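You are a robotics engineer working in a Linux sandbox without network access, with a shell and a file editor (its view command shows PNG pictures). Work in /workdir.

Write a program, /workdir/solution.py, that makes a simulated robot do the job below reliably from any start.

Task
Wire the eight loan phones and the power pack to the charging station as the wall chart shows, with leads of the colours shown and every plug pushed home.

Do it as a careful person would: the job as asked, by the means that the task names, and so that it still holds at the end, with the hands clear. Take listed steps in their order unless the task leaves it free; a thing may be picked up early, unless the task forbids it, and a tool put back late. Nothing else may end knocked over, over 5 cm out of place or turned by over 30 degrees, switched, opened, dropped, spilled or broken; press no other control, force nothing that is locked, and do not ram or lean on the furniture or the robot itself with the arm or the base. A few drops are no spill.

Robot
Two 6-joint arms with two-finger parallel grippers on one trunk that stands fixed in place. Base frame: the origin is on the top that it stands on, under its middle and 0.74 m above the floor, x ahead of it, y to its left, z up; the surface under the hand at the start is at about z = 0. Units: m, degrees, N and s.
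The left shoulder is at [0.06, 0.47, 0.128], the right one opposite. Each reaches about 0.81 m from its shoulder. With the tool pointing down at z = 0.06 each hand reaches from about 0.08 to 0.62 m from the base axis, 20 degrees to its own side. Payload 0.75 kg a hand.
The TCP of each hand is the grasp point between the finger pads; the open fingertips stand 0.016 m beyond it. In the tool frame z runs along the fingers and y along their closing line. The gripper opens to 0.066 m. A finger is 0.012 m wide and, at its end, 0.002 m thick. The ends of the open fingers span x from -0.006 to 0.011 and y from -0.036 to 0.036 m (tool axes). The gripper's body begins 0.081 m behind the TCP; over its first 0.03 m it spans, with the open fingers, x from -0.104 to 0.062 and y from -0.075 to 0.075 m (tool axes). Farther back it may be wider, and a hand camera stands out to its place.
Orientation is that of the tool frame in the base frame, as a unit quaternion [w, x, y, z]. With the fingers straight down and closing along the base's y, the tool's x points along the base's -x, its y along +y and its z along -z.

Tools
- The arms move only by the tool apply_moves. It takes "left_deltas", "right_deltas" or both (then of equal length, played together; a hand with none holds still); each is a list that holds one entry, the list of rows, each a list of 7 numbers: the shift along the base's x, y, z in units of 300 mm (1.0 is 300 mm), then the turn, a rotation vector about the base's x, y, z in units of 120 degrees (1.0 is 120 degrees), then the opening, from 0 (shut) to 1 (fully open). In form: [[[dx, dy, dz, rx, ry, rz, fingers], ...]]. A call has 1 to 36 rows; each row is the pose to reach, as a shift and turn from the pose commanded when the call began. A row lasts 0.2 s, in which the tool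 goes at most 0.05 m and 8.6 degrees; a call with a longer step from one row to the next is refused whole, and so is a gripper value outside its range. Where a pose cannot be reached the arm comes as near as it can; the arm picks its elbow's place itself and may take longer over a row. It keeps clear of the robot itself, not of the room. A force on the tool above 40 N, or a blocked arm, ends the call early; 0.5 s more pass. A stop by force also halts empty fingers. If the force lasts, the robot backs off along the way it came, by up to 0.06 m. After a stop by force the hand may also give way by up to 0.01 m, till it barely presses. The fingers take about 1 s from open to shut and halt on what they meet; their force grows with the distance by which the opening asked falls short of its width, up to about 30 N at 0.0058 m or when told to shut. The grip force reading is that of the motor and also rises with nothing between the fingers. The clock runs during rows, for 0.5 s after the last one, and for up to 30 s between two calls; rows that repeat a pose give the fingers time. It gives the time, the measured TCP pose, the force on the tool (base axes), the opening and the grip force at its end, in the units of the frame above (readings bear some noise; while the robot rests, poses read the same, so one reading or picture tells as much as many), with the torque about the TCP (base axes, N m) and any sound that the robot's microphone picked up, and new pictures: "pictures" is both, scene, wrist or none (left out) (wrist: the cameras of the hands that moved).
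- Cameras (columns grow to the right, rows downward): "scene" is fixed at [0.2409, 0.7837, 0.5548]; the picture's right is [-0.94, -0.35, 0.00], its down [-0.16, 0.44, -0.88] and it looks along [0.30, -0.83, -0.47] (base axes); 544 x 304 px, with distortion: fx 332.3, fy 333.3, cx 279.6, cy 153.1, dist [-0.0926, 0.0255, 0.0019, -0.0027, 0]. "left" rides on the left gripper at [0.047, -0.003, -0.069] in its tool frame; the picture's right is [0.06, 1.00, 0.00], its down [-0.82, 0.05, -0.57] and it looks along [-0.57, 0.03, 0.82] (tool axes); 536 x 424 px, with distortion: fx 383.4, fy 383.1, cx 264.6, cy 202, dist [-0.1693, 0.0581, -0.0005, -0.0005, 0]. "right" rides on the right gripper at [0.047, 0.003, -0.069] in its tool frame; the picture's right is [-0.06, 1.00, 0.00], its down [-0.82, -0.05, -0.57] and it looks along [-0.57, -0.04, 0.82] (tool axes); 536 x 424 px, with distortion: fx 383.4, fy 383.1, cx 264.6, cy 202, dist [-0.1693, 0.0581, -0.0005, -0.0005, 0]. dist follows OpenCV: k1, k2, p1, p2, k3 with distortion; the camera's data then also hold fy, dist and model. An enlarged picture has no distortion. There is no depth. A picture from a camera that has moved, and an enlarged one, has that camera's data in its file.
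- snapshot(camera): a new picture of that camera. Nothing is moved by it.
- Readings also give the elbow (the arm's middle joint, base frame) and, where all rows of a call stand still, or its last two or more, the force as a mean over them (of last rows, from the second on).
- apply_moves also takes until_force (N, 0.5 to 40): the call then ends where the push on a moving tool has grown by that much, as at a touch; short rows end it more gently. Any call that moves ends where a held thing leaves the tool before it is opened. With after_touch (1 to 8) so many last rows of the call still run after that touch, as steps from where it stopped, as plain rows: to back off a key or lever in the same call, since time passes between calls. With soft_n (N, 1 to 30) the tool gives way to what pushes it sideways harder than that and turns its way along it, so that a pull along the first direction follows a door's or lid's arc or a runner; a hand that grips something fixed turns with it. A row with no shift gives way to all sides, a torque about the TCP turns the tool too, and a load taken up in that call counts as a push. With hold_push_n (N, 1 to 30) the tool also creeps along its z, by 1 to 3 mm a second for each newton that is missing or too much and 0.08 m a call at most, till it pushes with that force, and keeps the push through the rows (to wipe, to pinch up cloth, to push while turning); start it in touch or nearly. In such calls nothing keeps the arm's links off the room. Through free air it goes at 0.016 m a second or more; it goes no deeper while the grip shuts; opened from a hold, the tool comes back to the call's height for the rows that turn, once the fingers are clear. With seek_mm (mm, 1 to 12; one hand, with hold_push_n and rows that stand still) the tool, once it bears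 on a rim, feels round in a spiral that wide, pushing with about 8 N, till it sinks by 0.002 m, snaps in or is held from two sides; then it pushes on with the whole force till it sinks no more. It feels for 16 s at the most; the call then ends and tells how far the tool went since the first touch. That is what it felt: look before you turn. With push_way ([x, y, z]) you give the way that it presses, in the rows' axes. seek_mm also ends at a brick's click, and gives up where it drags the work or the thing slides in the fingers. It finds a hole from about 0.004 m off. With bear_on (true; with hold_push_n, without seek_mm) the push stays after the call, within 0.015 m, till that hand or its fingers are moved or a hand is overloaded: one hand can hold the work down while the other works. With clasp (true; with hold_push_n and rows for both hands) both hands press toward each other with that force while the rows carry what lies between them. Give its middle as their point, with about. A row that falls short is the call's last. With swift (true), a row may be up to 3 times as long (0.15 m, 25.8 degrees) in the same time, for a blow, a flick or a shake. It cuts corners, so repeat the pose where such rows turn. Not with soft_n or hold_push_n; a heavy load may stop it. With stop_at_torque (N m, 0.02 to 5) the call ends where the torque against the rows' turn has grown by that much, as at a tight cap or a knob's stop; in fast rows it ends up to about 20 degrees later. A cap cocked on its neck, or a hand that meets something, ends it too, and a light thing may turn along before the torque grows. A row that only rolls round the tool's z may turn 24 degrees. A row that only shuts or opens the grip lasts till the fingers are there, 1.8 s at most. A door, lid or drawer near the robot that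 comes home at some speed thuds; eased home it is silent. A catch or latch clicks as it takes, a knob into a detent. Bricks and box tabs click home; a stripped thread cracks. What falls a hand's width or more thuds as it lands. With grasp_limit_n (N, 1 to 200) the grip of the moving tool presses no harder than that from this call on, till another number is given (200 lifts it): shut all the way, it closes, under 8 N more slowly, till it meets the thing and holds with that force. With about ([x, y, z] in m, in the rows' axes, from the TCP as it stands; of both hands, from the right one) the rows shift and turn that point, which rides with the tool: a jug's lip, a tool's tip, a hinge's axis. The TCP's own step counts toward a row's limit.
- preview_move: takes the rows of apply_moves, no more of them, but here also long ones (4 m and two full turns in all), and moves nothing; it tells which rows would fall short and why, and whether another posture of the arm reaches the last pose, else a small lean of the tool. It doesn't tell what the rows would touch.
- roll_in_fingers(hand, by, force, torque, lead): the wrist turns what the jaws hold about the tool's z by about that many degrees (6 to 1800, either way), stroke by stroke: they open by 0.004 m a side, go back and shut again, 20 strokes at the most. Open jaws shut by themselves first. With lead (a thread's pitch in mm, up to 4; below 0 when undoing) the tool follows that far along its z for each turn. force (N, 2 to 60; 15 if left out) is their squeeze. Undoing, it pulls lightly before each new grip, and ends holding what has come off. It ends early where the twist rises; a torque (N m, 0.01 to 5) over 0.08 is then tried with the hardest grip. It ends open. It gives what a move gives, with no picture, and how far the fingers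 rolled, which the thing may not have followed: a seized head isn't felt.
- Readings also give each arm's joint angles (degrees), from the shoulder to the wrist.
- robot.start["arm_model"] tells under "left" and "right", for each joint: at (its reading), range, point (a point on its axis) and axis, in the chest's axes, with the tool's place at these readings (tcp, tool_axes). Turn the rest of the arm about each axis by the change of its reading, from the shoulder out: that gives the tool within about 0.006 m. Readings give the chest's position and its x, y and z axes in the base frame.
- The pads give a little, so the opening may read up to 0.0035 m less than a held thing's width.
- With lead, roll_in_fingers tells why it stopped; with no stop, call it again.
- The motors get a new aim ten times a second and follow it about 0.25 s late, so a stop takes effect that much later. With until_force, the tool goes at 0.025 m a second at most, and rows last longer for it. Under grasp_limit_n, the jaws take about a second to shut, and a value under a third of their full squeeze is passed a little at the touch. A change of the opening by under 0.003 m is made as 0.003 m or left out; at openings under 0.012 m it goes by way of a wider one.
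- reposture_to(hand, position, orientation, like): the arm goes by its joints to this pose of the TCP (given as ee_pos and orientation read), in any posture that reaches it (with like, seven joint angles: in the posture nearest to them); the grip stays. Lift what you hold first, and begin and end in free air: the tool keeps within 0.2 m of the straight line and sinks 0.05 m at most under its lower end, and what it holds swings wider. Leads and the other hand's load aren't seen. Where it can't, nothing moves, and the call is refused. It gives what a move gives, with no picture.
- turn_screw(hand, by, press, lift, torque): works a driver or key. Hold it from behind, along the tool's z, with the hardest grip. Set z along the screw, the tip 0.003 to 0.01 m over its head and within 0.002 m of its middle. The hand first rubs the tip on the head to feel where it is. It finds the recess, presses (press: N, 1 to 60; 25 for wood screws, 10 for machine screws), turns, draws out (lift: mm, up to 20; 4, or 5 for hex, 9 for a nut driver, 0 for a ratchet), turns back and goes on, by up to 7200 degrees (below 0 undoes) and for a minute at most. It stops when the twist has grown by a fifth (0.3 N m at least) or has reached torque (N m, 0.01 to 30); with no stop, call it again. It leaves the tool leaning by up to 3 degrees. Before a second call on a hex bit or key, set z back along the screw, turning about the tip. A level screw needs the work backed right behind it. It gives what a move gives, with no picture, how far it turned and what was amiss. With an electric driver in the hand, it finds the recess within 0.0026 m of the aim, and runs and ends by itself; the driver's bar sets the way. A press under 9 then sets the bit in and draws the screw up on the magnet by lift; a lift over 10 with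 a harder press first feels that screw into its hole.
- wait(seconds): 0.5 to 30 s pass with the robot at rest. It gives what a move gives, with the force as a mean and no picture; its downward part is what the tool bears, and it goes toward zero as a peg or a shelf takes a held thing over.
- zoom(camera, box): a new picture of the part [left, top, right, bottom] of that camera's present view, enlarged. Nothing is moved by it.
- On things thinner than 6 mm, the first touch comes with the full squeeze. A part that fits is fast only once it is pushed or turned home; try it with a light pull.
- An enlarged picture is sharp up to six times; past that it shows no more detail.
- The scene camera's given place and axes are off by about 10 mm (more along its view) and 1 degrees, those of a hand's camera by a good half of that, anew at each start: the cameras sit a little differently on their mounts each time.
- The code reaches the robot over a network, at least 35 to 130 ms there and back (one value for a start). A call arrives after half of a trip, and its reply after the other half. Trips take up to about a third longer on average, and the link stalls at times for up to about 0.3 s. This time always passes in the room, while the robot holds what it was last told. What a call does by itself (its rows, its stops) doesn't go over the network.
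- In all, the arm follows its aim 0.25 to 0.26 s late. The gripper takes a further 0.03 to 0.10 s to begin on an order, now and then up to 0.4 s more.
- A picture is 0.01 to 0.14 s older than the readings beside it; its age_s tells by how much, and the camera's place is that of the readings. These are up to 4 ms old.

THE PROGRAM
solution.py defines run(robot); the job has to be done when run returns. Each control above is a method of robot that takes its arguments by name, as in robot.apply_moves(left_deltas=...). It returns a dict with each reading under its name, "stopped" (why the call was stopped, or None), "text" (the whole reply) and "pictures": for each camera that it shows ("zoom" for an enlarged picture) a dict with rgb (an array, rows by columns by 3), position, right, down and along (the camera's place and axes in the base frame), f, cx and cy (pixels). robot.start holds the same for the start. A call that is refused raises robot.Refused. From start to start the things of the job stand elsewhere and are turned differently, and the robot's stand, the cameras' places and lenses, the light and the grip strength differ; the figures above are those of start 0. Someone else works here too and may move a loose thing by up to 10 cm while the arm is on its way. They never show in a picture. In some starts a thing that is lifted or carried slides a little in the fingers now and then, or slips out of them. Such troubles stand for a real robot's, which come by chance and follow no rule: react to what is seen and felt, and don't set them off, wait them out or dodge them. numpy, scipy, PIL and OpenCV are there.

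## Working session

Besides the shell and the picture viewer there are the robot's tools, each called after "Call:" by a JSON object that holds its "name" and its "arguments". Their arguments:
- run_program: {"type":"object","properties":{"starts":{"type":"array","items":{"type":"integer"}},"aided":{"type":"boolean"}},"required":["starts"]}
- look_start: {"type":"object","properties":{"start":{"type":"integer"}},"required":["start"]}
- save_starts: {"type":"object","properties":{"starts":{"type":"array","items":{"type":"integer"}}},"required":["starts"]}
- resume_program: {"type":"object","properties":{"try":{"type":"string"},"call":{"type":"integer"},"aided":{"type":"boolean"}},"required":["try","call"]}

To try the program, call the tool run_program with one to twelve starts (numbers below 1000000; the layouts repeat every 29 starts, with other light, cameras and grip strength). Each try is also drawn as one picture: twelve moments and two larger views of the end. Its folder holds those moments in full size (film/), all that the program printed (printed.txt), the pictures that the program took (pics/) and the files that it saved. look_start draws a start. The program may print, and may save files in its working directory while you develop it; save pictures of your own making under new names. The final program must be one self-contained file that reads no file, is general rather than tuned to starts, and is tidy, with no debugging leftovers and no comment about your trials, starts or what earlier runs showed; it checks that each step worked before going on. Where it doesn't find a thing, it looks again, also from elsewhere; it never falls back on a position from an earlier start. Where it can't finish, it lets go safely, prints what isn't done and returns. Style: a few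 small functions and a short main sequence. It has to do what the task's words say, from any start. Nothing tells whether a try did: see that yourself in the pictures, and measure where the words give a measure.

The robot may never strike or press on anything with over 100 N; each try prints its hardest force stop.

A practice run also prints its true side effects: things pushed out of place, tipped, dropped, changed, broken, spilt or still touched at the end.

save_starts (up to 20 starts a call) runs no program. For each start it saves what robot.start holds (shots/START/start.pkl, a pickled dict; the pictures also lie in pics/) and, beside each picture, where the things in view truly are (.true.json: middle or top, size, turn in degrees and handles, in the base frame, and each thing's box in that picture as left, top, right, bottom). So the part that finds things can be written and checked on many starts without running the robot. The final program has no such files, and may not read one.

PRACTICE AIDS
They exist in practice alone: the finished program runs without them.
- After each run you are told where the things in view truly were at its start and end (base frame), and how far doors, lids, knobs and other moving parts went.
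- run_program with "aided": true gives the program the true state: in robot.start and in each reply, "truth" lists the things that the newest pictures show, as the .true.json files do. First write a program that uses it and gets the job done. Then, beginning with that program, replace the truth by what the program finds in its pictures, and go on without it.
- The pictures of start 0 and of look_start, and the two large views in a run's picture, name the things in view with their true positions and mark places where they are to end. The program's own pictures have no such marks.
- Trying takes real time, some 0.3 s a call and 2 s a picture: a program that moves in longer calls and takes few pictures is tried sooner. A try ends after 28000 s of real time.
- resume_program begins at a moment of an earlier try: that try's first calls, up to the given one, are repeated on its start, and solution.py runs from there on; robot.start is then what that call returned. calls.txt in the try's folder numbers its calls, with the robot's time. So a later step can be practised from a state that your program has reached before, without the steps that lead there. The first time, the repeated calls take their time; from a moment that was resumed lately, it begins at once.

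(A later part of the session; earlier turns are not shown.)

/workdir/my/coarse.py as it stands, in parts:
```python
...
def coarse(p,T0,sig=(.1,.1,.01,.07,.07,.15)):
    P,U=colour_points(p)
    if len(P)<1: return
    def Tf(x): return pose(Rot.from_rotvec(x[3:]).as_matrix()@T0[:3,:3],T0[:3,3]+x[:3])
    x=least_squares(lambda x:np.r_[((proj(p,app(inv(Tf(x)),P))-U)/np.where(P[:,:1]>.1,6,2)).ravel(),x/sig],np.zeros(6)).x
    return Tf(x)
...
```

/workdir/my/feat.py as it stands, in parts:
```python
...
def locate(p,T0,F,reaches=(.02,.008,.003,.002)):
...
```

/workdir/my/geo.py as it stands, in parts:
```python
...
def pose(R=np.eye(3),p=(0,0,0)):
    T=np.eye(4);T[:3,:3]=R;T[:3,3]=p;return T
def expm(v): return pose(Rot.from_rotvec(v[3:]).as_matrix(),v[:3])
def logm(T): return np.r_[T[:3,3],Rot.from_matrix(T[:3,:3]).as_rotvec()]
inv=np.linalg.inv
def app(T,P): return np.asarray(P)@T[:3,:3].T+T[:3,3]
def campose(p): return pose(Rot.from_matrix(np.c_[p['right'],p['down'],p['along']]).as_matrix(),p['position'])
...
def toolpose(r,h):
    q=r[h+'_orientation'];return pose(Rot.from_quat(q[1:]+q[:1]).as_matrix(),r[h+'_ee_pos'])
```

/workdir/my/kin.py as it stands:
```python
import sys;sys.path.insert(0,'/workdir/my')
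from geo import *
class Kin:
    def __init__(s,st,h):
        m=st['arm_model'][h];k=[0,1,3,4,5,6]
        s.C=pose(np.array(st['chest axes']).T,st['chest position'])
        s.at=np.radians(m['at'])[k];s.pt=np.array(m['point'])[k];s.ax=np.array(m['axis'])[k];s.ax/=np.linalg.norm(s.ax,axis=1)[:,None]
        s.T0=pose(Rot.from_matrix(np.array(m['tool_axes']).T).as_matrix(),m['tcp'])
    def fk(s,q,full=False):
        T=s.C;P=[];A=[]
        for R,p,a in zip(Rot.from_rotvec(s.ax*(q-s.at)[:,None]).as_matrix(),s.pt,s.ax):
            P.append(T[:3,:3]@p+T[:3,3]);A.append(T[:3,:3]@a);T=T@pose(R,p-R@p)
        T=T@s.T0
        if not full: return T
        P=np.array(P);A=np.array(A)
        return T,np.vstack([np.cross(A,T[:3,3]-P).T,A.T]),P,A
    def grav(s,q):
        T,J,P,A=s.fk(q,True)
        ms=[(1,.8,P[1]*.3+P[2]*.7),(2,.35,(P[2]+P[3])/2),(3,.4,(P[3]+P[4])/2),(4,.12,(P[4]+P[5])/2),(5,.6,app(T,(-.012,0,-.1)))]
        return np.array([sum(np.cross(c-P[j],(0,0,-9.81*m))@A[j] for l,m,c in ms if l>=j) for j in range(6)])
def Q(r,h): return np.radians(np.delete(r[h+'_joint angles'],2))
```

```bash
cd /workdir; cat > my/lay.py <<'E'
import sys;sys.path.insert(0,'/workdir/my')
from kin import *
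from coarse import *
F,_=pickle.load(open('my/ba2.pkl','rb'))
F={k:(v+(0,0,.003))*68/66 for k,v in F.items()};pickle.dump(F,open('my/F.pkl','wb'))
for k,v in F.items():
    if k[1] in(5,9) or k[0] in('num','top'): print(k,((v-(0,(5-k[1])*.068,0))*1000).round(2),end='; ')
print()
out={}
for s in range(29):
    st=pickle.load(open(f'shots/{s}/start.pkl','rb'));P=[]
    for h,j in(('left',3),('right',7)):
        p=st['pictures'][h];C=campose(p);T=coarse(p,inv(expm([.42,0,0,0,0,0]))@C)
        T,M=locate(p,T,F,(.012,.005,.002))
        if T is None: print('fail',s,h);break
        K=Kin(st,h);q=Q(st,h);_,_,PP,_=K.fk(q,True);w=PP[4]
        P.append((w,app(T@inv(C),w),np.degrees(logm(T@inv(C))[3:]),len(M)))
    else:
        a=P[0][0]-P[1][0];b=P[0][1]-P[1][1];yaw=np.arctan2(a[1],a[0])-np.arctan2(b[1],b[0]);S=expm([0,0,0,0,0,yaw]);S[:2,3]=((P[0][0]+P[1][0])/2-app(S,(P[0][1]+P[1][1])/2))[:2]
        need=[]
        for j in range(1,9):
            for p in range(0,70):
                w=app(S,(.05-.02-.2*np.sin(np.radians(p)),(5-j)*.068,.063+.21*np.cos(np.radians(p))))
                if min(np.linalg.norm(w-(.06,y,.128)) for y in(.47,-.47))<.58: break
            need.append(p)
        out[s]=S
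        print(s,S[:2,3].round(3),round(np.degrees(yaw),1),need,P[0][2].round(),P[1][2].round(),P[0][3],P[1][3])
pickle.dump(out,open('my/S.pkl','wb'))
E
python3 my/lay.py
```

```text
('num', 1) [ 0.   22.26 24.06]; ('top', 1) [14.17  2.87 41.8 ]; ('num', 2) [ 0.   20.06 24.39]; ('top', 2) [14.    0.73 41.8 ]; ('num', 3) [ 0.   19.82 23.39]; ('top', 3) [13.13  0.42 41.8 ]; ('num', 4) [ 0.   19.25 23.53]; ('top', 4) [13.25 -0.43 41.8 ]; ('port', 5) [ 0.   0.  23.7]; ('num', 5) [ 0.   19.72 23.95]; ('top', 5) [13.55  0.4  41.8 ]; ('sock', 5) [50.32 -0.   62.65]; ('label', 5) [90.84 -0.   69.74]; ('num', 6) [ 0.   19.68 23.87]; ('top', 6) [13.71  0.22 41.8 ]; ('num', 7) [ 0.   19.88 24.11]; ('top', 7) [14.62  0.26 41.8 ]; ('num', 8) [ 0.   19.76 23.74]; ('top', 8) [13.62  0.27 41.8 ]; ('dc', 9) [ 0.    9.74 23.82]; ('volt', 5) [0.   0.64 6.06]; 
0 [ 0.44  -0.004] 0.1 [0, 0, 0, 7, 27, 5, 0, 0] [ 4. -1.  1.] [-2. -2.  6.] 21 19
1 [ 0.394 -0.006] 3.5 [0, 0, 0, 0, 13, 0, 0, 0] [-5.  4. -6.] [ 5.  2. -3.] 27 21
2 [0.429 0.049] 4.8 [0, 0, 0, 0, 8, 19, 1, 0] [ 0.  2. -5.] [-1.  1. -2.] 17 18
3 [0.461 0.047] 0.3 [0, 0, 0, 0, 17, 26, 6, 0] [ 2.  2. -1.] [ 1.  4. -2.] 22 17
4 [ 0.452 -0.069] -3.8 [0, 0, 12, 31, 9, 0, 0, 0] [-0.  1. -4.] [-1. -0.  1.] 20 14
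5 [ 0.455 -0.052] 7.2 [0, 0, 0, 27, 14, 0, 0, 0] [ 1. -2. -9.] [-1.  0. -3.] 22 21
6 [0.406 0.036] 8.6 [0, 0, 0, 0, 5, 10, 0, 0] [-1.  1. -5.] [ 2.  2. -3.] 20 22
7 [0.342 0.046] -6.0 [0, 0, 0, 0, 0, 0, 0, 0] [-0. -1.  2.] [-1.  0.  2.] 28 16
8 [ 0.399 -0.017] 2.3 [0, 0, 0, 0, 11, 0, 0, 0] [-2.  3.  4.] [-2.  1. -1.] 19 21
9 [ 0.411 -0.001] -3.2 [0, 0, 0, 0, 20, 0, 0, 0] [ 1. -0.  4.] [2. 1. 1.] 27 18
10 [ 0.406 -0.006] -0.5 [0, 0, 0, 0, 17, 0, 0, 0] [0. 4. 3.] [ 1.  1. -2.] 25 24
11 [0.374 0.045] -2.7 [0, 0, 0, 0, 0, 0, 0, 0] [-1.  4.  4.] [1. 4. 3.] 19 24
12 [ 0.372 -0.008] -7.8 [0, 0, 0, 0, 6, 0, 0, 0] [ 3. -1.  3.] [ 2.  2. -3.] 28 24
13 [0.454 0.029] 0.0 [0, 0, 0, 2, 21, 18, 0, 0] [ 4. -3. -4.] [-4. -3. -1.] 20 17
14 [0.421 0.036] 1.3 [0, 0, 0, 0, 10, 12, 0, 0] [-2.  0. -3.] [ 2.  1. -2.] 23 18
15 [ 0.378 -0.007] 2.2 [0, 0, 0, 0, 9, 0, 0, 0] [ 0.  1. -5.] [ 1. -1.  0.] 26 25
16 [ 0.418 -0.07 ] -2.4 [0, 0, 2, 23, 0, 0, 0, 0] [-1.  1. -4.] [-4.  1. -3.] 23 16
17 [ 0.336 -0.018] -2.3 [0, 0, 0, 0, 0, 0, 0, 0] [ 1. -4.  1.] [-3. -1.  1.] 17 16
18 [0.45  0.047] -0.4 [0, 0, 0, 0, 14, 23, 2, 0] [ 0. -3. -2.] [-0.  0. -1.] 25 17
19 [0.359 0.042] -0.7 [0, 0, 0, 0, 0, 0, 0, 0] [ 0.  2. -0.] [3. 2. 2.] 27 22
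20 [0.439 0.037] 7.4 [0, 0, 0, 0, 16, 18, 3, 0] [ 0.  1. -2.] [-1. -1. -3.] 19 17
21 [ 0.429 -0.049] 4.1 [0, 0, 0, 18, 8, 0, 0, 0] [ 3.  2. -0.] [ 0.  4. -1.] 17 20
22 [ 0.28  -0.017] 4.6 [0, 0, 0, 0, 0, 0, 0, 0] [-1.  0. -2.] [-2. -2. -2.] 4 7
23 [ 0.394 -0.013] -1.4 [0, 0, 0, 0, 11, 0, 0, 0] [-1. -2.  2.] [-0.  2. -5.] 25 21
24 [0.372 0.048] -2.4 [0, 0, 0, 0, 0, 1, 0, 0] [-1.  2. -0.] [1. 2. 5.] 29 17
25 [ 0.447 -0.059] 2.0 [0, 0, 3, 27, 10, 0, 0, 0] [-0.  1. -2.] [-2. -0. -0.] 21 14
26 [ 0.303 -0.014] -0.8 [0, 0, 0, 0, 0, 0, 0, 0] [-0.  2. -2.] [-1.  2.  2.] 11 13
27 [ 0.393 -0.016] 1.5 [0, 0, 0, 0, 9, 0, 0, 0] [-0. -0.  0.] [-1. -1.  2.] 25 21
28 [ 0.441 -0.013] 7.2 [0, 0, 0, 7, 22, 5, 0, 0] [ 1.  3. -0.] [-3. -2. -4.] 21 24
```

```bash
cd /workdir; cat >> my/kin.py <<'E'
def ik(K,T,q):
    for _ in range(20):
        A,J,_,_=K.fk(q,True);e=np.r_[T[:3,3]-A[:3,3],Rot.from_matrix(T[:3,:3]@A[:3,:3].T).as_rotvec()]
        if abs(e).max()<1e-7: break
        q=q+np.linalg.solve(J,e)
    return q
E
python3 - <<'E'
import sys;sys.path.insert(0,'/workdir/my')
from kin import *
np.set_printoptions(precision=2)
for s,h,rg in((58,'left',range(1,15)),(0,'right',range(1,15)),(58,'left',range(31,116))):
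    L=pickle.load(open(f'runs/005_start{s}/log.pkl','rb'));K=Kin(L[0],h);X=[];Y=[]
    for i in rg:
        r=L[i];q=ik(K,toolpose(r,h),Q(r,h));C=pose(r['cmd'][h][1],r['cmd'][h][0])
        if i>30: C=toolpose(L[31],h);C[:3,3]+=r['cmd'][h][0]-L[31]['cmd'][h][0]
        qc=ik(K,C,q);J=K.fk(q,True)[1];tau=-J.T@np.r_[r[h+'_ft_force'],r[h+'_moment']]
        X.append(qc-q);Y.append(tau)
        if i<15 and s==58: print(i,np.degrees(qc-q),tau,np.degrees(q-Q(L[i-1],h)).round(),K.grav(q)[1:3])
        if 31<i<66: print(i,np.degrees(qc-q),tau,np.degrees(q-qp))
        qp=q
    X=np.array(X);Y=np.array(Y)
    print('kp',[np.polyfit(X[:,j],Y[:,j],1).round(2) for j in range(6)],[np.std(Y[:,j]-np.polyval(np.polyfit(X[:,j],Y[:,j],1),X[:,j])).round(2) for j in range(6)])
E
```

```text
1 [ 0.49  1.89 -0.14 -0.93 -1.38  0.85] [-0.22  1.82  2.02 -0.07  0.11  0.04] [-31. -16.  65.   6. -52. -51.] [4.65 3.06]
2 [ 0.66  0.08 -0.43 -0.97 -0.26  1.46] [-0.44  0.16  4.52  0.13  2.4  -0.02] [  7.  -6.   3. -19.  -9.  45.] [4.21 3.24]
3 [ 0.46  1.05 -0.5  -0.82 -0.26  0.66] [-0.26 -1.34 -5.09 -0.16 -2.61 -0.  ] [ -5.   6. -25.  11.  25. -30.] [5.15 3.55]
4 [ 0.06  1.51 -0.39 -0.25 -0.13  0.25] [0.13 2.26 2.1  0.23 0.01 0.02] [ 10.   6.  14.  -5. -10.  38.] [5.19 3.03]
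5 [ 0.37 -0.41 -0.18 -0.66 -0.29  0.58] [-0.27  0.11  4.35  0.09  2.43 -0.07] [ 7. -9.  7. -3. -7. -9.] [4.44 3.22]
6 [ 0.07  0.78 -0.63 -0.15  0.14  0.12] [-0.05 -1.18 -4.71  0.08 -2.57  0.02] [ -6.  10. -29.   9.  24.  -8.] [5.7 3.5]
7 [-0.17  0.85 -0.72  0.11 -0.13 -0.08] [-0.19  0.9   3.11  0.21  1.26 -0.06] [ 19.  -2.  27. -17. -28.  37.] [5.02 3.  ]
8 [ 0.1   1.28 -1.52 -0.37  0.81  0.25] [-0.13 -1.01 -4.57 -0.25 -2.38  0.  ] [-10.   5. -16.  11.   3. -37.] [5.93 3.41]
9 [ 0.06  1.67 -1.81 -0.47  0.64  0.41] [ 1.06 -1.94 -5.54 -0.18 -3.2  -0.03] [  7.   5. -23.  -4.  27.   4.] [6.57 3.54]
10 [ 0.37  1.69 -1.45 -0.23  0.65  0.52] [-0.57  2.32  2.46  0.14  0.62 -0.  ] [  5.   6.  12.  -8. -22.  23.] [6.91 3.3 ]
11 [ 0.04  2.01 -3.63 -0.15  1.72 -0.09] [ 0.34 -2.72 -6.1  -0.12 -4.7  -0.03] [ -7.  19. -41.  12.  29. -15.] [8.48 3.5 ]
12 [-0.13  2.74 -4.79 -0.09  2.29 -0.62] [ 1.57 -3.54 -6.15 -0.16 -5.36  0.04] [ 11.   1. -14.  -7.  17.  22.] [8.36 3.35]
13 [ 0.13  1.06 -3.7   0.15  1.68 -0.27] [-0.96  2.49  5.3   0.42  3.55  0.02] [  5.   1.  23.  -6. -23.  10.] [8.39 3.35]
14 [  -0.1   358.7  -717.59    0.04  358.22    0.27] [ 0.62 -2.59 -4.14  0.02 -4.46 -0.02] [ -7.  13. -35.  10.  19. -28.] [9.08 3.41]
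kp [array([-83.76,   0.3 ]), array([-0.4 , -0.12]), array([ 0.28, -0.63]), array([10.48,  0.09]), array([-0.59, -0.8 ]), array([-0.83, -0.  ])] [np.float64(0.53), np.float64(1.86), np.float64(4.32), np.float64(0.17), np.float64(2.64), np.float64(0.03)]
kp [array([-3.66, -0.12]), array([ 9.23, -0.59]), array([269.72,   2.4 ]), array([-2.93, -0.09]), array([-119.2 ,    0.25]), array([-1.06, -0.01])] [np.float64(0.4), np.float64(1.6), np.float64(1.99), np.float64(0.15), np.float64(2.2), np.float64(0.04)]
32 [-0.23  0.05 -0.06  0.08  0.09 -0.27] [ 0.47 -1.28 -4.97 -0.44 -2.83  0.  ] [ 0.04  0.16 -0.31 -0.05  0.01  0.04]
33 [-0.18  0.13 -0.18  0.08  0.16 -0.13] [ 0.64 -1.7  -5.51 -0.43 -3.08  0.03] [-0.24  0.13 -0.26  0.02  0.04 -0.38]
34 [-0.09  0.16 -0.45 -0.    0.37 -0.07] [ 0.54 -1.74 -5.33 -0.44 -3.09  0.  ] [-0.28  0.18 -0.11  0.11 -0.1  -0.3 ]
35 [-0.1   0.06 -0.29 -0.03  0.31 -0.04] [ 0.82 -1.23 -5.05 -0.25 -2.98  0.02] [-0.18  0.31 -0.54  0.05  0.16 -0.27]
36 [-0.1  -0.07 -0.11 -0.03  0.27 -0.02] [ 0.48 -1.47 -5.18 -0.41 -2.95  0.04] [-0.19  0.36 -0.57  0.03  0.15 -0.25]
37 [-0.04 -0.03 -0.19  0.1   0.36 -0.05] [ 0.17 -1.37 -5.13 -0.54 -2.97  0.02] [-0.25  0.18 -0.31 -0.11  0.02 -0.21]
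38 [-0.03  0.02 -0.25  0.11  0.38 -0.05] [ 0.09 -1.24 -5.04 -0.55 -2.95  0.01] [-0.19  0.17 -0.33  0.02  0.1  -0.24]
39 [ 0.21 -0.22  0.18 -0.06  0.21  0.33] [ 0.32  0.94 -0.26  0.19 -0.44  0.05] [-0.05  0.01 -0.04  0.14  0.06 -0.14]
40 [ 0.24 -0.45  0.48 -0.01  0.04  0.24] [0.2  1.89 3.24 0.56 1.58 0.04] [ 0.16  0.01  0.09 -0.08  0.06  0.33]
41 [ 0.3  -0.64  0.52 -0.05  0.05  0.3 ] [-0.61  1.83  3.06  0.26  1.28  0.01] [ 0.13 -0.02  0.35  0.02 -0.12  0.18]
42 [ 0.32 -0.88  0.48  0.06 -0.13  0.37] [-0.12  1.51  3.75  0.46  1.88  0.01] [ 0.17  0.02  0.42 -0.13  0.07  0.17]
43 [ 0.38 -1.06  0.71 -0.13 -0.09  0.54] [-0.2   1.14  3.57  0.41  2.04  0.02] [ 0.12 -0.03  0.15  0.16 -0.15  0.07]
44 [ 0.37 -1.33  0.73 -0.08 -0.23  0.38] [-0.33  1.21  3.85  0.39  2.09  0.02] [ 0.2   0.05  0.36 -0.07  0.04  0.4 ]
45 [ 0.31 -1.52  0.96 -0.09 -0.28  0.33] [-0.84  1.63  4.32  0.23  2.35 -0.01] [ 0.25 -0.02  0.14 -0.01 -0.05  0.28]
46 [ 0.48 -1.66  0.9  -0.18 -0.09  0.49] [-0.95  0.41  4.05  0.13  2.6   0.02] [ 0.02 -0.07  0.42  0.07 -0.29  0.08]
47 [ 0.47 -1.88  0.86 -0.3  -0.15  0.39] [-0.6   0.27  3.77  0.22  2.47  0.01] [ 0.21  0.01  0.41  0.1  -0.04  0.34]
48 [ 0.46 -2.07  1.14 -0.03 -0.29  0.05] [-0.56  0.97  5.67  0.38  3.55 -0.1 ] [ 0.2  -0.02  0.08 -0.29  0.05  0.58]
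49 [ 0.51 -1.95  0.9   0.1  -0.14 -0.12] [-0.17  1.75  6.01  0.65  3.47 -0.08] [ 0.15 -0.33  0.6  -0.15 -0.25  0.4 ]
50 [ 0.45 -1.91  0.77  0.28 -0.16 -0.4 ] [ 0.52  1.59  5.62  0.86  3.2  -0.09] [ 0.26 -0.24  0.49 -0.2  -0.08  0.53]
51 [ 0.52 -2.04  0.94  0.27 -0.18 -0.32] [ 0.4   1.44  5.73  0.88  3.36 -0.05] [ 0.13 -0.08  0.18 -0.01 -0.06  0.16]
52 [ 0.53 -2.    0.95  0.26 -0.23 -0.3 ] [ 0.64  1.42  5.78  0.92  3.31 -0.09] [ 0.2  -0.24  0.34 -0.01 -0.04  0.22]
53 [ 0.31 -1.74  0.49  0.16 -0.12 -0.37] [-0.14 -0.34  2.65  0.34  1.93 -0.03] [ 0.02 -0.07  0.11  0.13 -0.03 -0.17]
54 [ 0.08 -1.5   0.08  0.19  0.04 -0.32] [-0.53 -0.05  2.71  0.18  1.76 -0.02] [ 0.03 -0.03  0.06 -0.02 -0.06 -0.29]
55 [-0.05 -1.33 -0.11  0.09  0.01 -0.18] [ 0.16 -2.72 -3.44 -0.4  -1.22  0.01] [-0.06  0.04 -0.17  0.13  0.12 -0.39]
56 [-0.05 -1.06 -0.1  -0.02  0.21 -0.09] [ 0.48 -2.43 -3.93 -0.3  -1.59  0.02] [-0.2  -0.07 -0.37  0.13 -0.1  -0.32]
57 [ 0.06 -0.86 -0.15  0.06  0.23 -0.14] [ 0.99 -2.34 -4.17 -0.16 -1.83  0.03] [-0.3   0.01 -0.31 -0.05  0.08 -0.2 ]
58 [-0.02 -0.63 -0.11  0.05  0.2  -0.17] [ 0.37 -1.68 -4.17 -0.33 -2.07  0.02] [-0.11 -0.02 -0.4   0.03  0.12 -0.2 ]
59 [ 0.03 -0.44  0.23 -0.   -0.06 -0.11] [ 0.49 -2.11 -5.1  -0.47 -2.6   0.02] [-0.25  0.02 -0.71  0.07  0.36 -0.31]
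60 [ 0.01 -0.7   0.68 -0.08 -0.15 -0.17] [-0.19  0.99  0.92  0.12  0.13 -0.01] [-0.13 -0.02  0.05  0.04 -0.15 -0.01]
61 [-0.06 -0.96  0.96 -0.11 -0.45 -0.17] [-0.93  1.85  3.31  0.17  1.41 -0.  ] [-0.08 -0.02  0.2   0.    0.06 -0.06]
62 [-0.15 -1.27  0.79 -0.02 -0.36 -0.27] [-0.87  1.66  4.04  0.24  2.01 -0.02] [-0.05  0.03  0.66 -0.12 -0.33  0.03]
63 [-0.14 -1.57  1.04 -0.16 -0.6  -0.17] [-1.36  1.11  4.07  0.08  2.26 -0.01] [-0.17  0.03  0.23  0.11  0.   -0.18]
64 [-0.11 -1.83  0.82 -0.23 -0.42 -0.2 ] [-1.14  0.7   4.47  0.13  2.71 -0.05] [-0.17 -0.01  0.71  0.04 -0.42 -0.04]
65 [-0.24 -1.91  0.86 -0.21 -0.17 -0.36] [-1.38  0.98  5.54  0.08  3.43 -0.06] [-0.02 -0.19  0.43 -0.05 -0.48  0.08]
kp [array([80.12, -0.22]), array([-5.14, -0.32]), array([457.74,  -2.67]), array([ 9.39, -0.  ]), array([-314.75,    0.08]), array([5.84, 0.01])] [np.float64(0.72), np.float64(1.74), np.float64(1.59), np.float64(0.32), np.float64(1.76), np.float64(0.04)]
```

```bash
cd /workdir; python3 - <<'E'
import sys;sys.path.insert(0,'/workdir/my')
from kin import *
np.set_printoptions(precision=2)
for s,h,rg in((0,'right',range(1,15)),(58,'left',range(31,116))):
    L=pickle.load(open(f'runs/005_start{s}/log.pkl','rb'));K=Kin(L[0],h);X=[];Y=[]
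    for i in rg:
        r=L[i];q=ik(K,toolpose(r,h),Q(r,h));C=pose(r['cmd'][h][1],r['cmd'][h][0])
        if i>30: C=toolpose(L[31],h);C[:3,3]+=r['cmd'][h][0]-L[31]['cmd'][h][0]
        qc=ik(K,C,q);T,J,P,A=K.fk(q,True);F=np.array(r[h+'_ft_force']);M=np.array(r[h+'_moment'])
        tau=-np.array([np.cross(P[4]-P[j],F)@A[j]+M@A[j] for j in range(3)])
        if i<15 or 35<i<58 or i>86: print(i,np.degrees(qc-q),tau,-A[3:]@M,np.degrees(q-qp)[1:3] if i>31 else '')
        qp=q
E
```

```text
1 [ 0.09  0.76 -1.09 -0.24 -0.26  0.41] [ 0.29  2.15 -1.7 ] [-0.08 -0.4  -0.01] 
2 [-0.12  0.95 -1.79 -0.07  0.92 -0.24] [ 0.19  2.11 -1.14] [ 0.07  0.38 -0.06] 
3 [-0.07 -1.71  0.19  0.1  -0.12 -0.08] [-0.12 -3.44  1.24] [ 0.09 -0.4   0.  ] 
4 [-0.04  0.86 -0.4  -0.43  0.15  0.54] [-0.5   1.85  1.56] [-0.06 -0.44 -0.04] 
5 [ 0.03 -1.29 -0.21 -0.68  0.16  0.33] [-0.01 -3.33  1.38] [-0.13 -0.42 -0.08] 
6 [-0.05 -1.02 -1.05  0.06  0.62  0.05] [ 0.18 -2.43 -2.03] [-0.13  0.33  0.02] 
7 [-0.06  1.19 -1.36 -0.06  0.59 -0.1 ] [-0.24  1.87 -1.77] [ 0.1   0.23 -0.01] 
8 [-0.29 -0.8  -0.36  0.16  0.05  0.02] [-0.43 -2.81  1.51] [ 0.1  -0.39  0.06] 
9 [ 0.17 -1.03 -0.68 -0.5   0.39 -0.07] [-0.2  -2.49 -1.89] [0.08 0.37 0.01] 
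10 [ 0.7  -0.39  0.33 -2.03 -0.9   2.48] [ 0.17 -2.44  1.58] [-0.08 -0.4  -0.05] 
11 [ 0.21 -0.33 -0.82 -0.86 -0.19  1.13] [-0.29 -2.3  -2.12] [ 0.05  0.35 -0.  ] 
12 [ 0.6  -0.51  0.74 -1.17 -0.81  0.92] [-0.33 -1.95  0.77] [0.08 0.41 0.01] 
13 [ 0.39  1.54 -0.22 -0.9  -0.82  0.84] [-0.23  1.2   0.19] [-0.06 -0.23 -0.05] 
14 [ 0.69 -0.2   0.57 -1.04 -0.54  1.45] [ 0.17 -1.94  1.7 ] [-0.12  0.23 -0.06] 
36 [-0.1  -0.07 -0.11 -0.03  0.27 -0.02] [-0.43  1.83 -1.89] [0.1  0.43 0.04] [ 0.36 -0.57]
37 [-0.04 -0.03 -0.19  0.1   0.36 -0.05] [-0.74  1.92 -1.84] [0.07 0.37 0.02] [ 0.18 -0.31]
38 [-0.03  0.02 -0.25  0.11  0.38 -0.05] [-0.82  2.06 -1.75] [0.08 0.41 0.01] [ 0.17 -0.33]
39 [ 0.21 -0.22  0.18 -0.06  0.21  0.33] [0.14 1.58 0.38] [0.08 0.25 0.05] [ 0.01 -0.04]
40 [ 0.24 -0.45  0.48 -0.01  0.04  0.24] [0.64 0.27 1.63] [ 0.03 -0.03  0.04] [0.01 0.09]
41 [ 0.3  -0.64  0.52 -0.05  0.05  0.3 ] [-0.17  0.23  1.46] [ 0.03 -0.35  0.01] [-0.02  0.35]
42 [ 0.32 -0.88  0.48  0.06 -0.13  0.37] [ 0.5  -0.71  1.52] [-0.02 -0.38  0.01] [0.02 0.42]
43 [ 0.38 -1.06  0.71 -0.13 -0.09  0.54] [ 0.4  -1.03  1.39] [-0.   -0.18  0.02] [-0.03  0.15]
44 [ 0.37 -1.33  0.73 -0.08 -0.23  0.38] [ 0.34 -1.2   1.44] [-0.03 -0.36  0.02] [0.05 0.36]
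45 [ 0.31 -1.52  0.96 -0.09 -0.28  0.33] [-0.14 -0.92  1.78] [-0.06 -0.27 -0.01] [-0.02  0.14]
46 [ 0.48 -1.66  0.9  -0.18 -0.09  0.49] [-0.15 -2.46  1.19] [-0.06 -0.37  0.02] [-0.07  0.42]
47 [ 0.47 -1.88  0.86 -0.3  -0.15  0.39] [ 0.14 -2.42  1.08] [-0.05 -0.31  0.01] [0.01 0.41]
48 [ 0.46 -2.07  1.14 -0.03 -0.29  0.05] [ 0.49 -2.78  1.92] [-0.13 -0.31 -0.1 ] [-0.02  0.08]
49 [ 0.51 -1.95  0.9   0.1  -0.14 -0.12] [ 0.86 -1.91  2.36] [-0.07 -0.25 -0.08] [-0.33  0.6 ]
50 [ 0.45 -1.91  0.77  0.28 -0.16 -0.4 ] [ 1.49 -1.83  2.2 ] [-0.05 -0.24 -0.09] [-0.24  0.49]
51 [ 0.52 -2.04  0.94  0.27 -0.18 -0.32] [ 1.41 -2.11  2.18] [-0.01 -0.22 -0.05] [-0.08  0.18]
52 [ 0.53 -2.    0.95  0.26 -0.23 -0.3 ] [ 1.67 -2.2   2.17] [-0.07 -0.33 -0.09] [-0.24  0.34]
53 [ 0.31 -1.74  0.49  0.16 -0.12 -0.37] [ 0.44 -2.39  0.6 ] [ 0.07 -0.18 -0.03] [-0.07  0.11]
54 [ 0.08 -1.5   0.08  0.19  0.04 -0.32] [ 0.05 -2.09  0.68] [ 0.02 -0.36 -0.03] [-0.03  0.06]
55 [-0.05 -1.33 -0.11  0.09  0.01 -0.18] [-0.24 -1.31 -2.03] [0.06 0.19 0.01] [ 0.04 -0.17]
56 [-0.05 -1.06 -0.1  -0.02  0.21 -0.09] [-0.06 -0.49 -1.99] [0.09 0.39 0.03] [-0.07 -0.37]
57 [ 0.06 -0.86 -0.15  0.06  0.23 -0.14] [ 0.39 -0.19 -2.02] [0.07 0.39 0.04] [ 0.01 -0.31]
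87 [-0.14 -1.92  0.89 -0.1  -0.12 -0.33] [-0.24 -1.34  2.23] [-0.17 -0.32 -0.09] [-0.06  0.49]
88 [-0.13 -2.06  0.74 -0.05  0.17 -0.42] [-0.28 -2.34  0.05] [ 0.    0.38 -0.05] [-0.02  0.02]
89 [-0.   -2.24  0.62 -0.05  0.26 -0.11] [-0.43 -3.06  0.7 ] [-0.01  0.37 -0.01] [ 0.01 -0.02]
90 [ 0.03 -2.32  0.42 -0.08  0.39 -0.12] [-0.5  -2.99  0.76] [ 0.03  0.31 -0.01] [-0.08  0.06]
91 [-0.01 -2.53  0.41  0.01  0.12 -0.19] [-0.57 -3.85 -1.13] [ 0.03  0.41 -0.01] [ 0.05 -0.13]
92 [ 0.   -2.53  0.26  0.07  0.16 -0.23] [-0.37 -3.58 -1.11] [0.1  0.38 0.02] [-0.17  0.01]
93 [ 0.04 -2.58  0.22 -0.06 -0.04 -0.12] [-0.07 -3.52 -1.86] [ 0.06  0.36 -0.01] [-0.11 -0.1 ]
94 [ 0.07 -2.62  0.17 -0.04  0.06 -0.13] [ 0.06 -3.86 -2.15] [0.08 0.4  0.01] [-0.11 -0.1 ]
95 [ 0.05 -2.35  0.23 -0.02 -0.11 -0.09] [ 0.09 -3.1  -0.4 ] [ 0.09 -0.27  0.05] [-0.12  0.09]
96 [-0.   -2.23  0.48  0.01 -0.32  0.04] [-0.11 -3.2  -0.15] [-0.01 -0.33  0.03] [ 0.04 -0.11]
97 [ 0.04 -2.04  0.61 -0.12 -0.4   0.2 ] [ 0.17 -2.21 -0.13] [-0.02 -0.38  0.  ] [-0.03  0.01]
98 [ 0.08 -1.82  0.7  -0.19 -0.34  0.19] [-0.32 -1.71  0.61] [-0.01 -0.37  0.01] [-0.06  0.05]
99 [ 0.07 -1.63  0.71 -0.16 -0.04  0.04] [-0.14 -1.68  1.06] [-0.07 -0.4  -0.02] [-0.02  0.13]
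100 [ 0.09 -1.49  0.75 -0.19 -0.21  0.12] [-0.27 -1.05  1.51] [-0.09 -0.44  0.02] [0.02 0.09]
101 [ 0.03 -1.33  0.73 -0.12 -0.21  0.03] [-0.47 -0.52  1.71] [-0.09 -0.38 -0.02] [0.   0.16]
102 [ 0.08 -1.16  0.76 -0.26 -0.18  0.19] [-0.25 -0.01  1.53] [-0.1  -0.39 -0.04] [-0.    0.09]
103 [ 0.03 -1.05  0.95 -0.17 -0.46  0.04] [-0.15 -0.45  1.1 ] [-0.11 -0.43 -0.04] [ 0.06 -0.06]
104 [ 0.06 -0.85  0.46 -0.13 -0.18 -0.03] [ 0.21 -0.03  1.59] [-0.13 -0.39 -0.02] [-0.03  0.61]
105 [ 0.11 -0.64  0.5  -0.26 -0.2   0.01] [0.11 0.01 0.99] [-0.1  -0.42 -0.05] [-0.03  0.08]
106 [ 0.06 -0.46  0.47 -0.2  -0.21 -0.04] [-0.34  0.51  1.28] [-0.09 -0.39 -0.02] [-0.    0.15]
107 [ 0.07 -0.27  0.53 -0.21 -0.18  0.11] [-0.49  0.95  1.38] [-0.09 -0.4  -0.01] [-0.02  0.06]
108 [ 0.06 -0.13  0.53 -0.23 -0.32  0.15] [-0.14  2.16  2.44] [-0.16 -0.29  0.01] [0.04 0.11]
109 [ 0.06 -0.3   0.42 -0.19 -0.05  0.05] [-0.95  2.42  2.01] [-0.14  0.1  -0.04] [ 0. -0.]
110 [ 0.05 -0.45  0.27 -0.14  0.24 -0.05] [0.02 0.99 0.02] [-0.05  0.49  0.02] [-0.03  0.04]
111 [ 0.03 -0.62  0.16 -0.05  0.39 -0.17] [ 0.17  0.27 -0.33] [-0.05  0.49 -0.04] [-0.01 -0.  ]
112 [ 0.02 -0.86  0.33  0.06 -0.12 -0.18] [-0.07  0.77 -1.88] [ 0.07  0.38 -0.  ] [ 0.07 -0.29]
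113 [ 0.07 -0.95  0.19 -0.02  0.09 -0.03] [-0.16 -0.15 -2.1 ] [0.06 0.37 0.04] [-0.08  0.02]
114 [ 0.05 -1.19  0.24  0.01 -0.11 -0.19] [-0.   -0.66 -1.74] [0.06 0.37 0.05] [ 0.06 -0.17]
115 [ 0.08 -1.27  0.02  0.02  0.31 -0.15] [-0.02 -1.66 -1.45] [ 0.03  0.36 -0.02] [-0.08  0.09]
```

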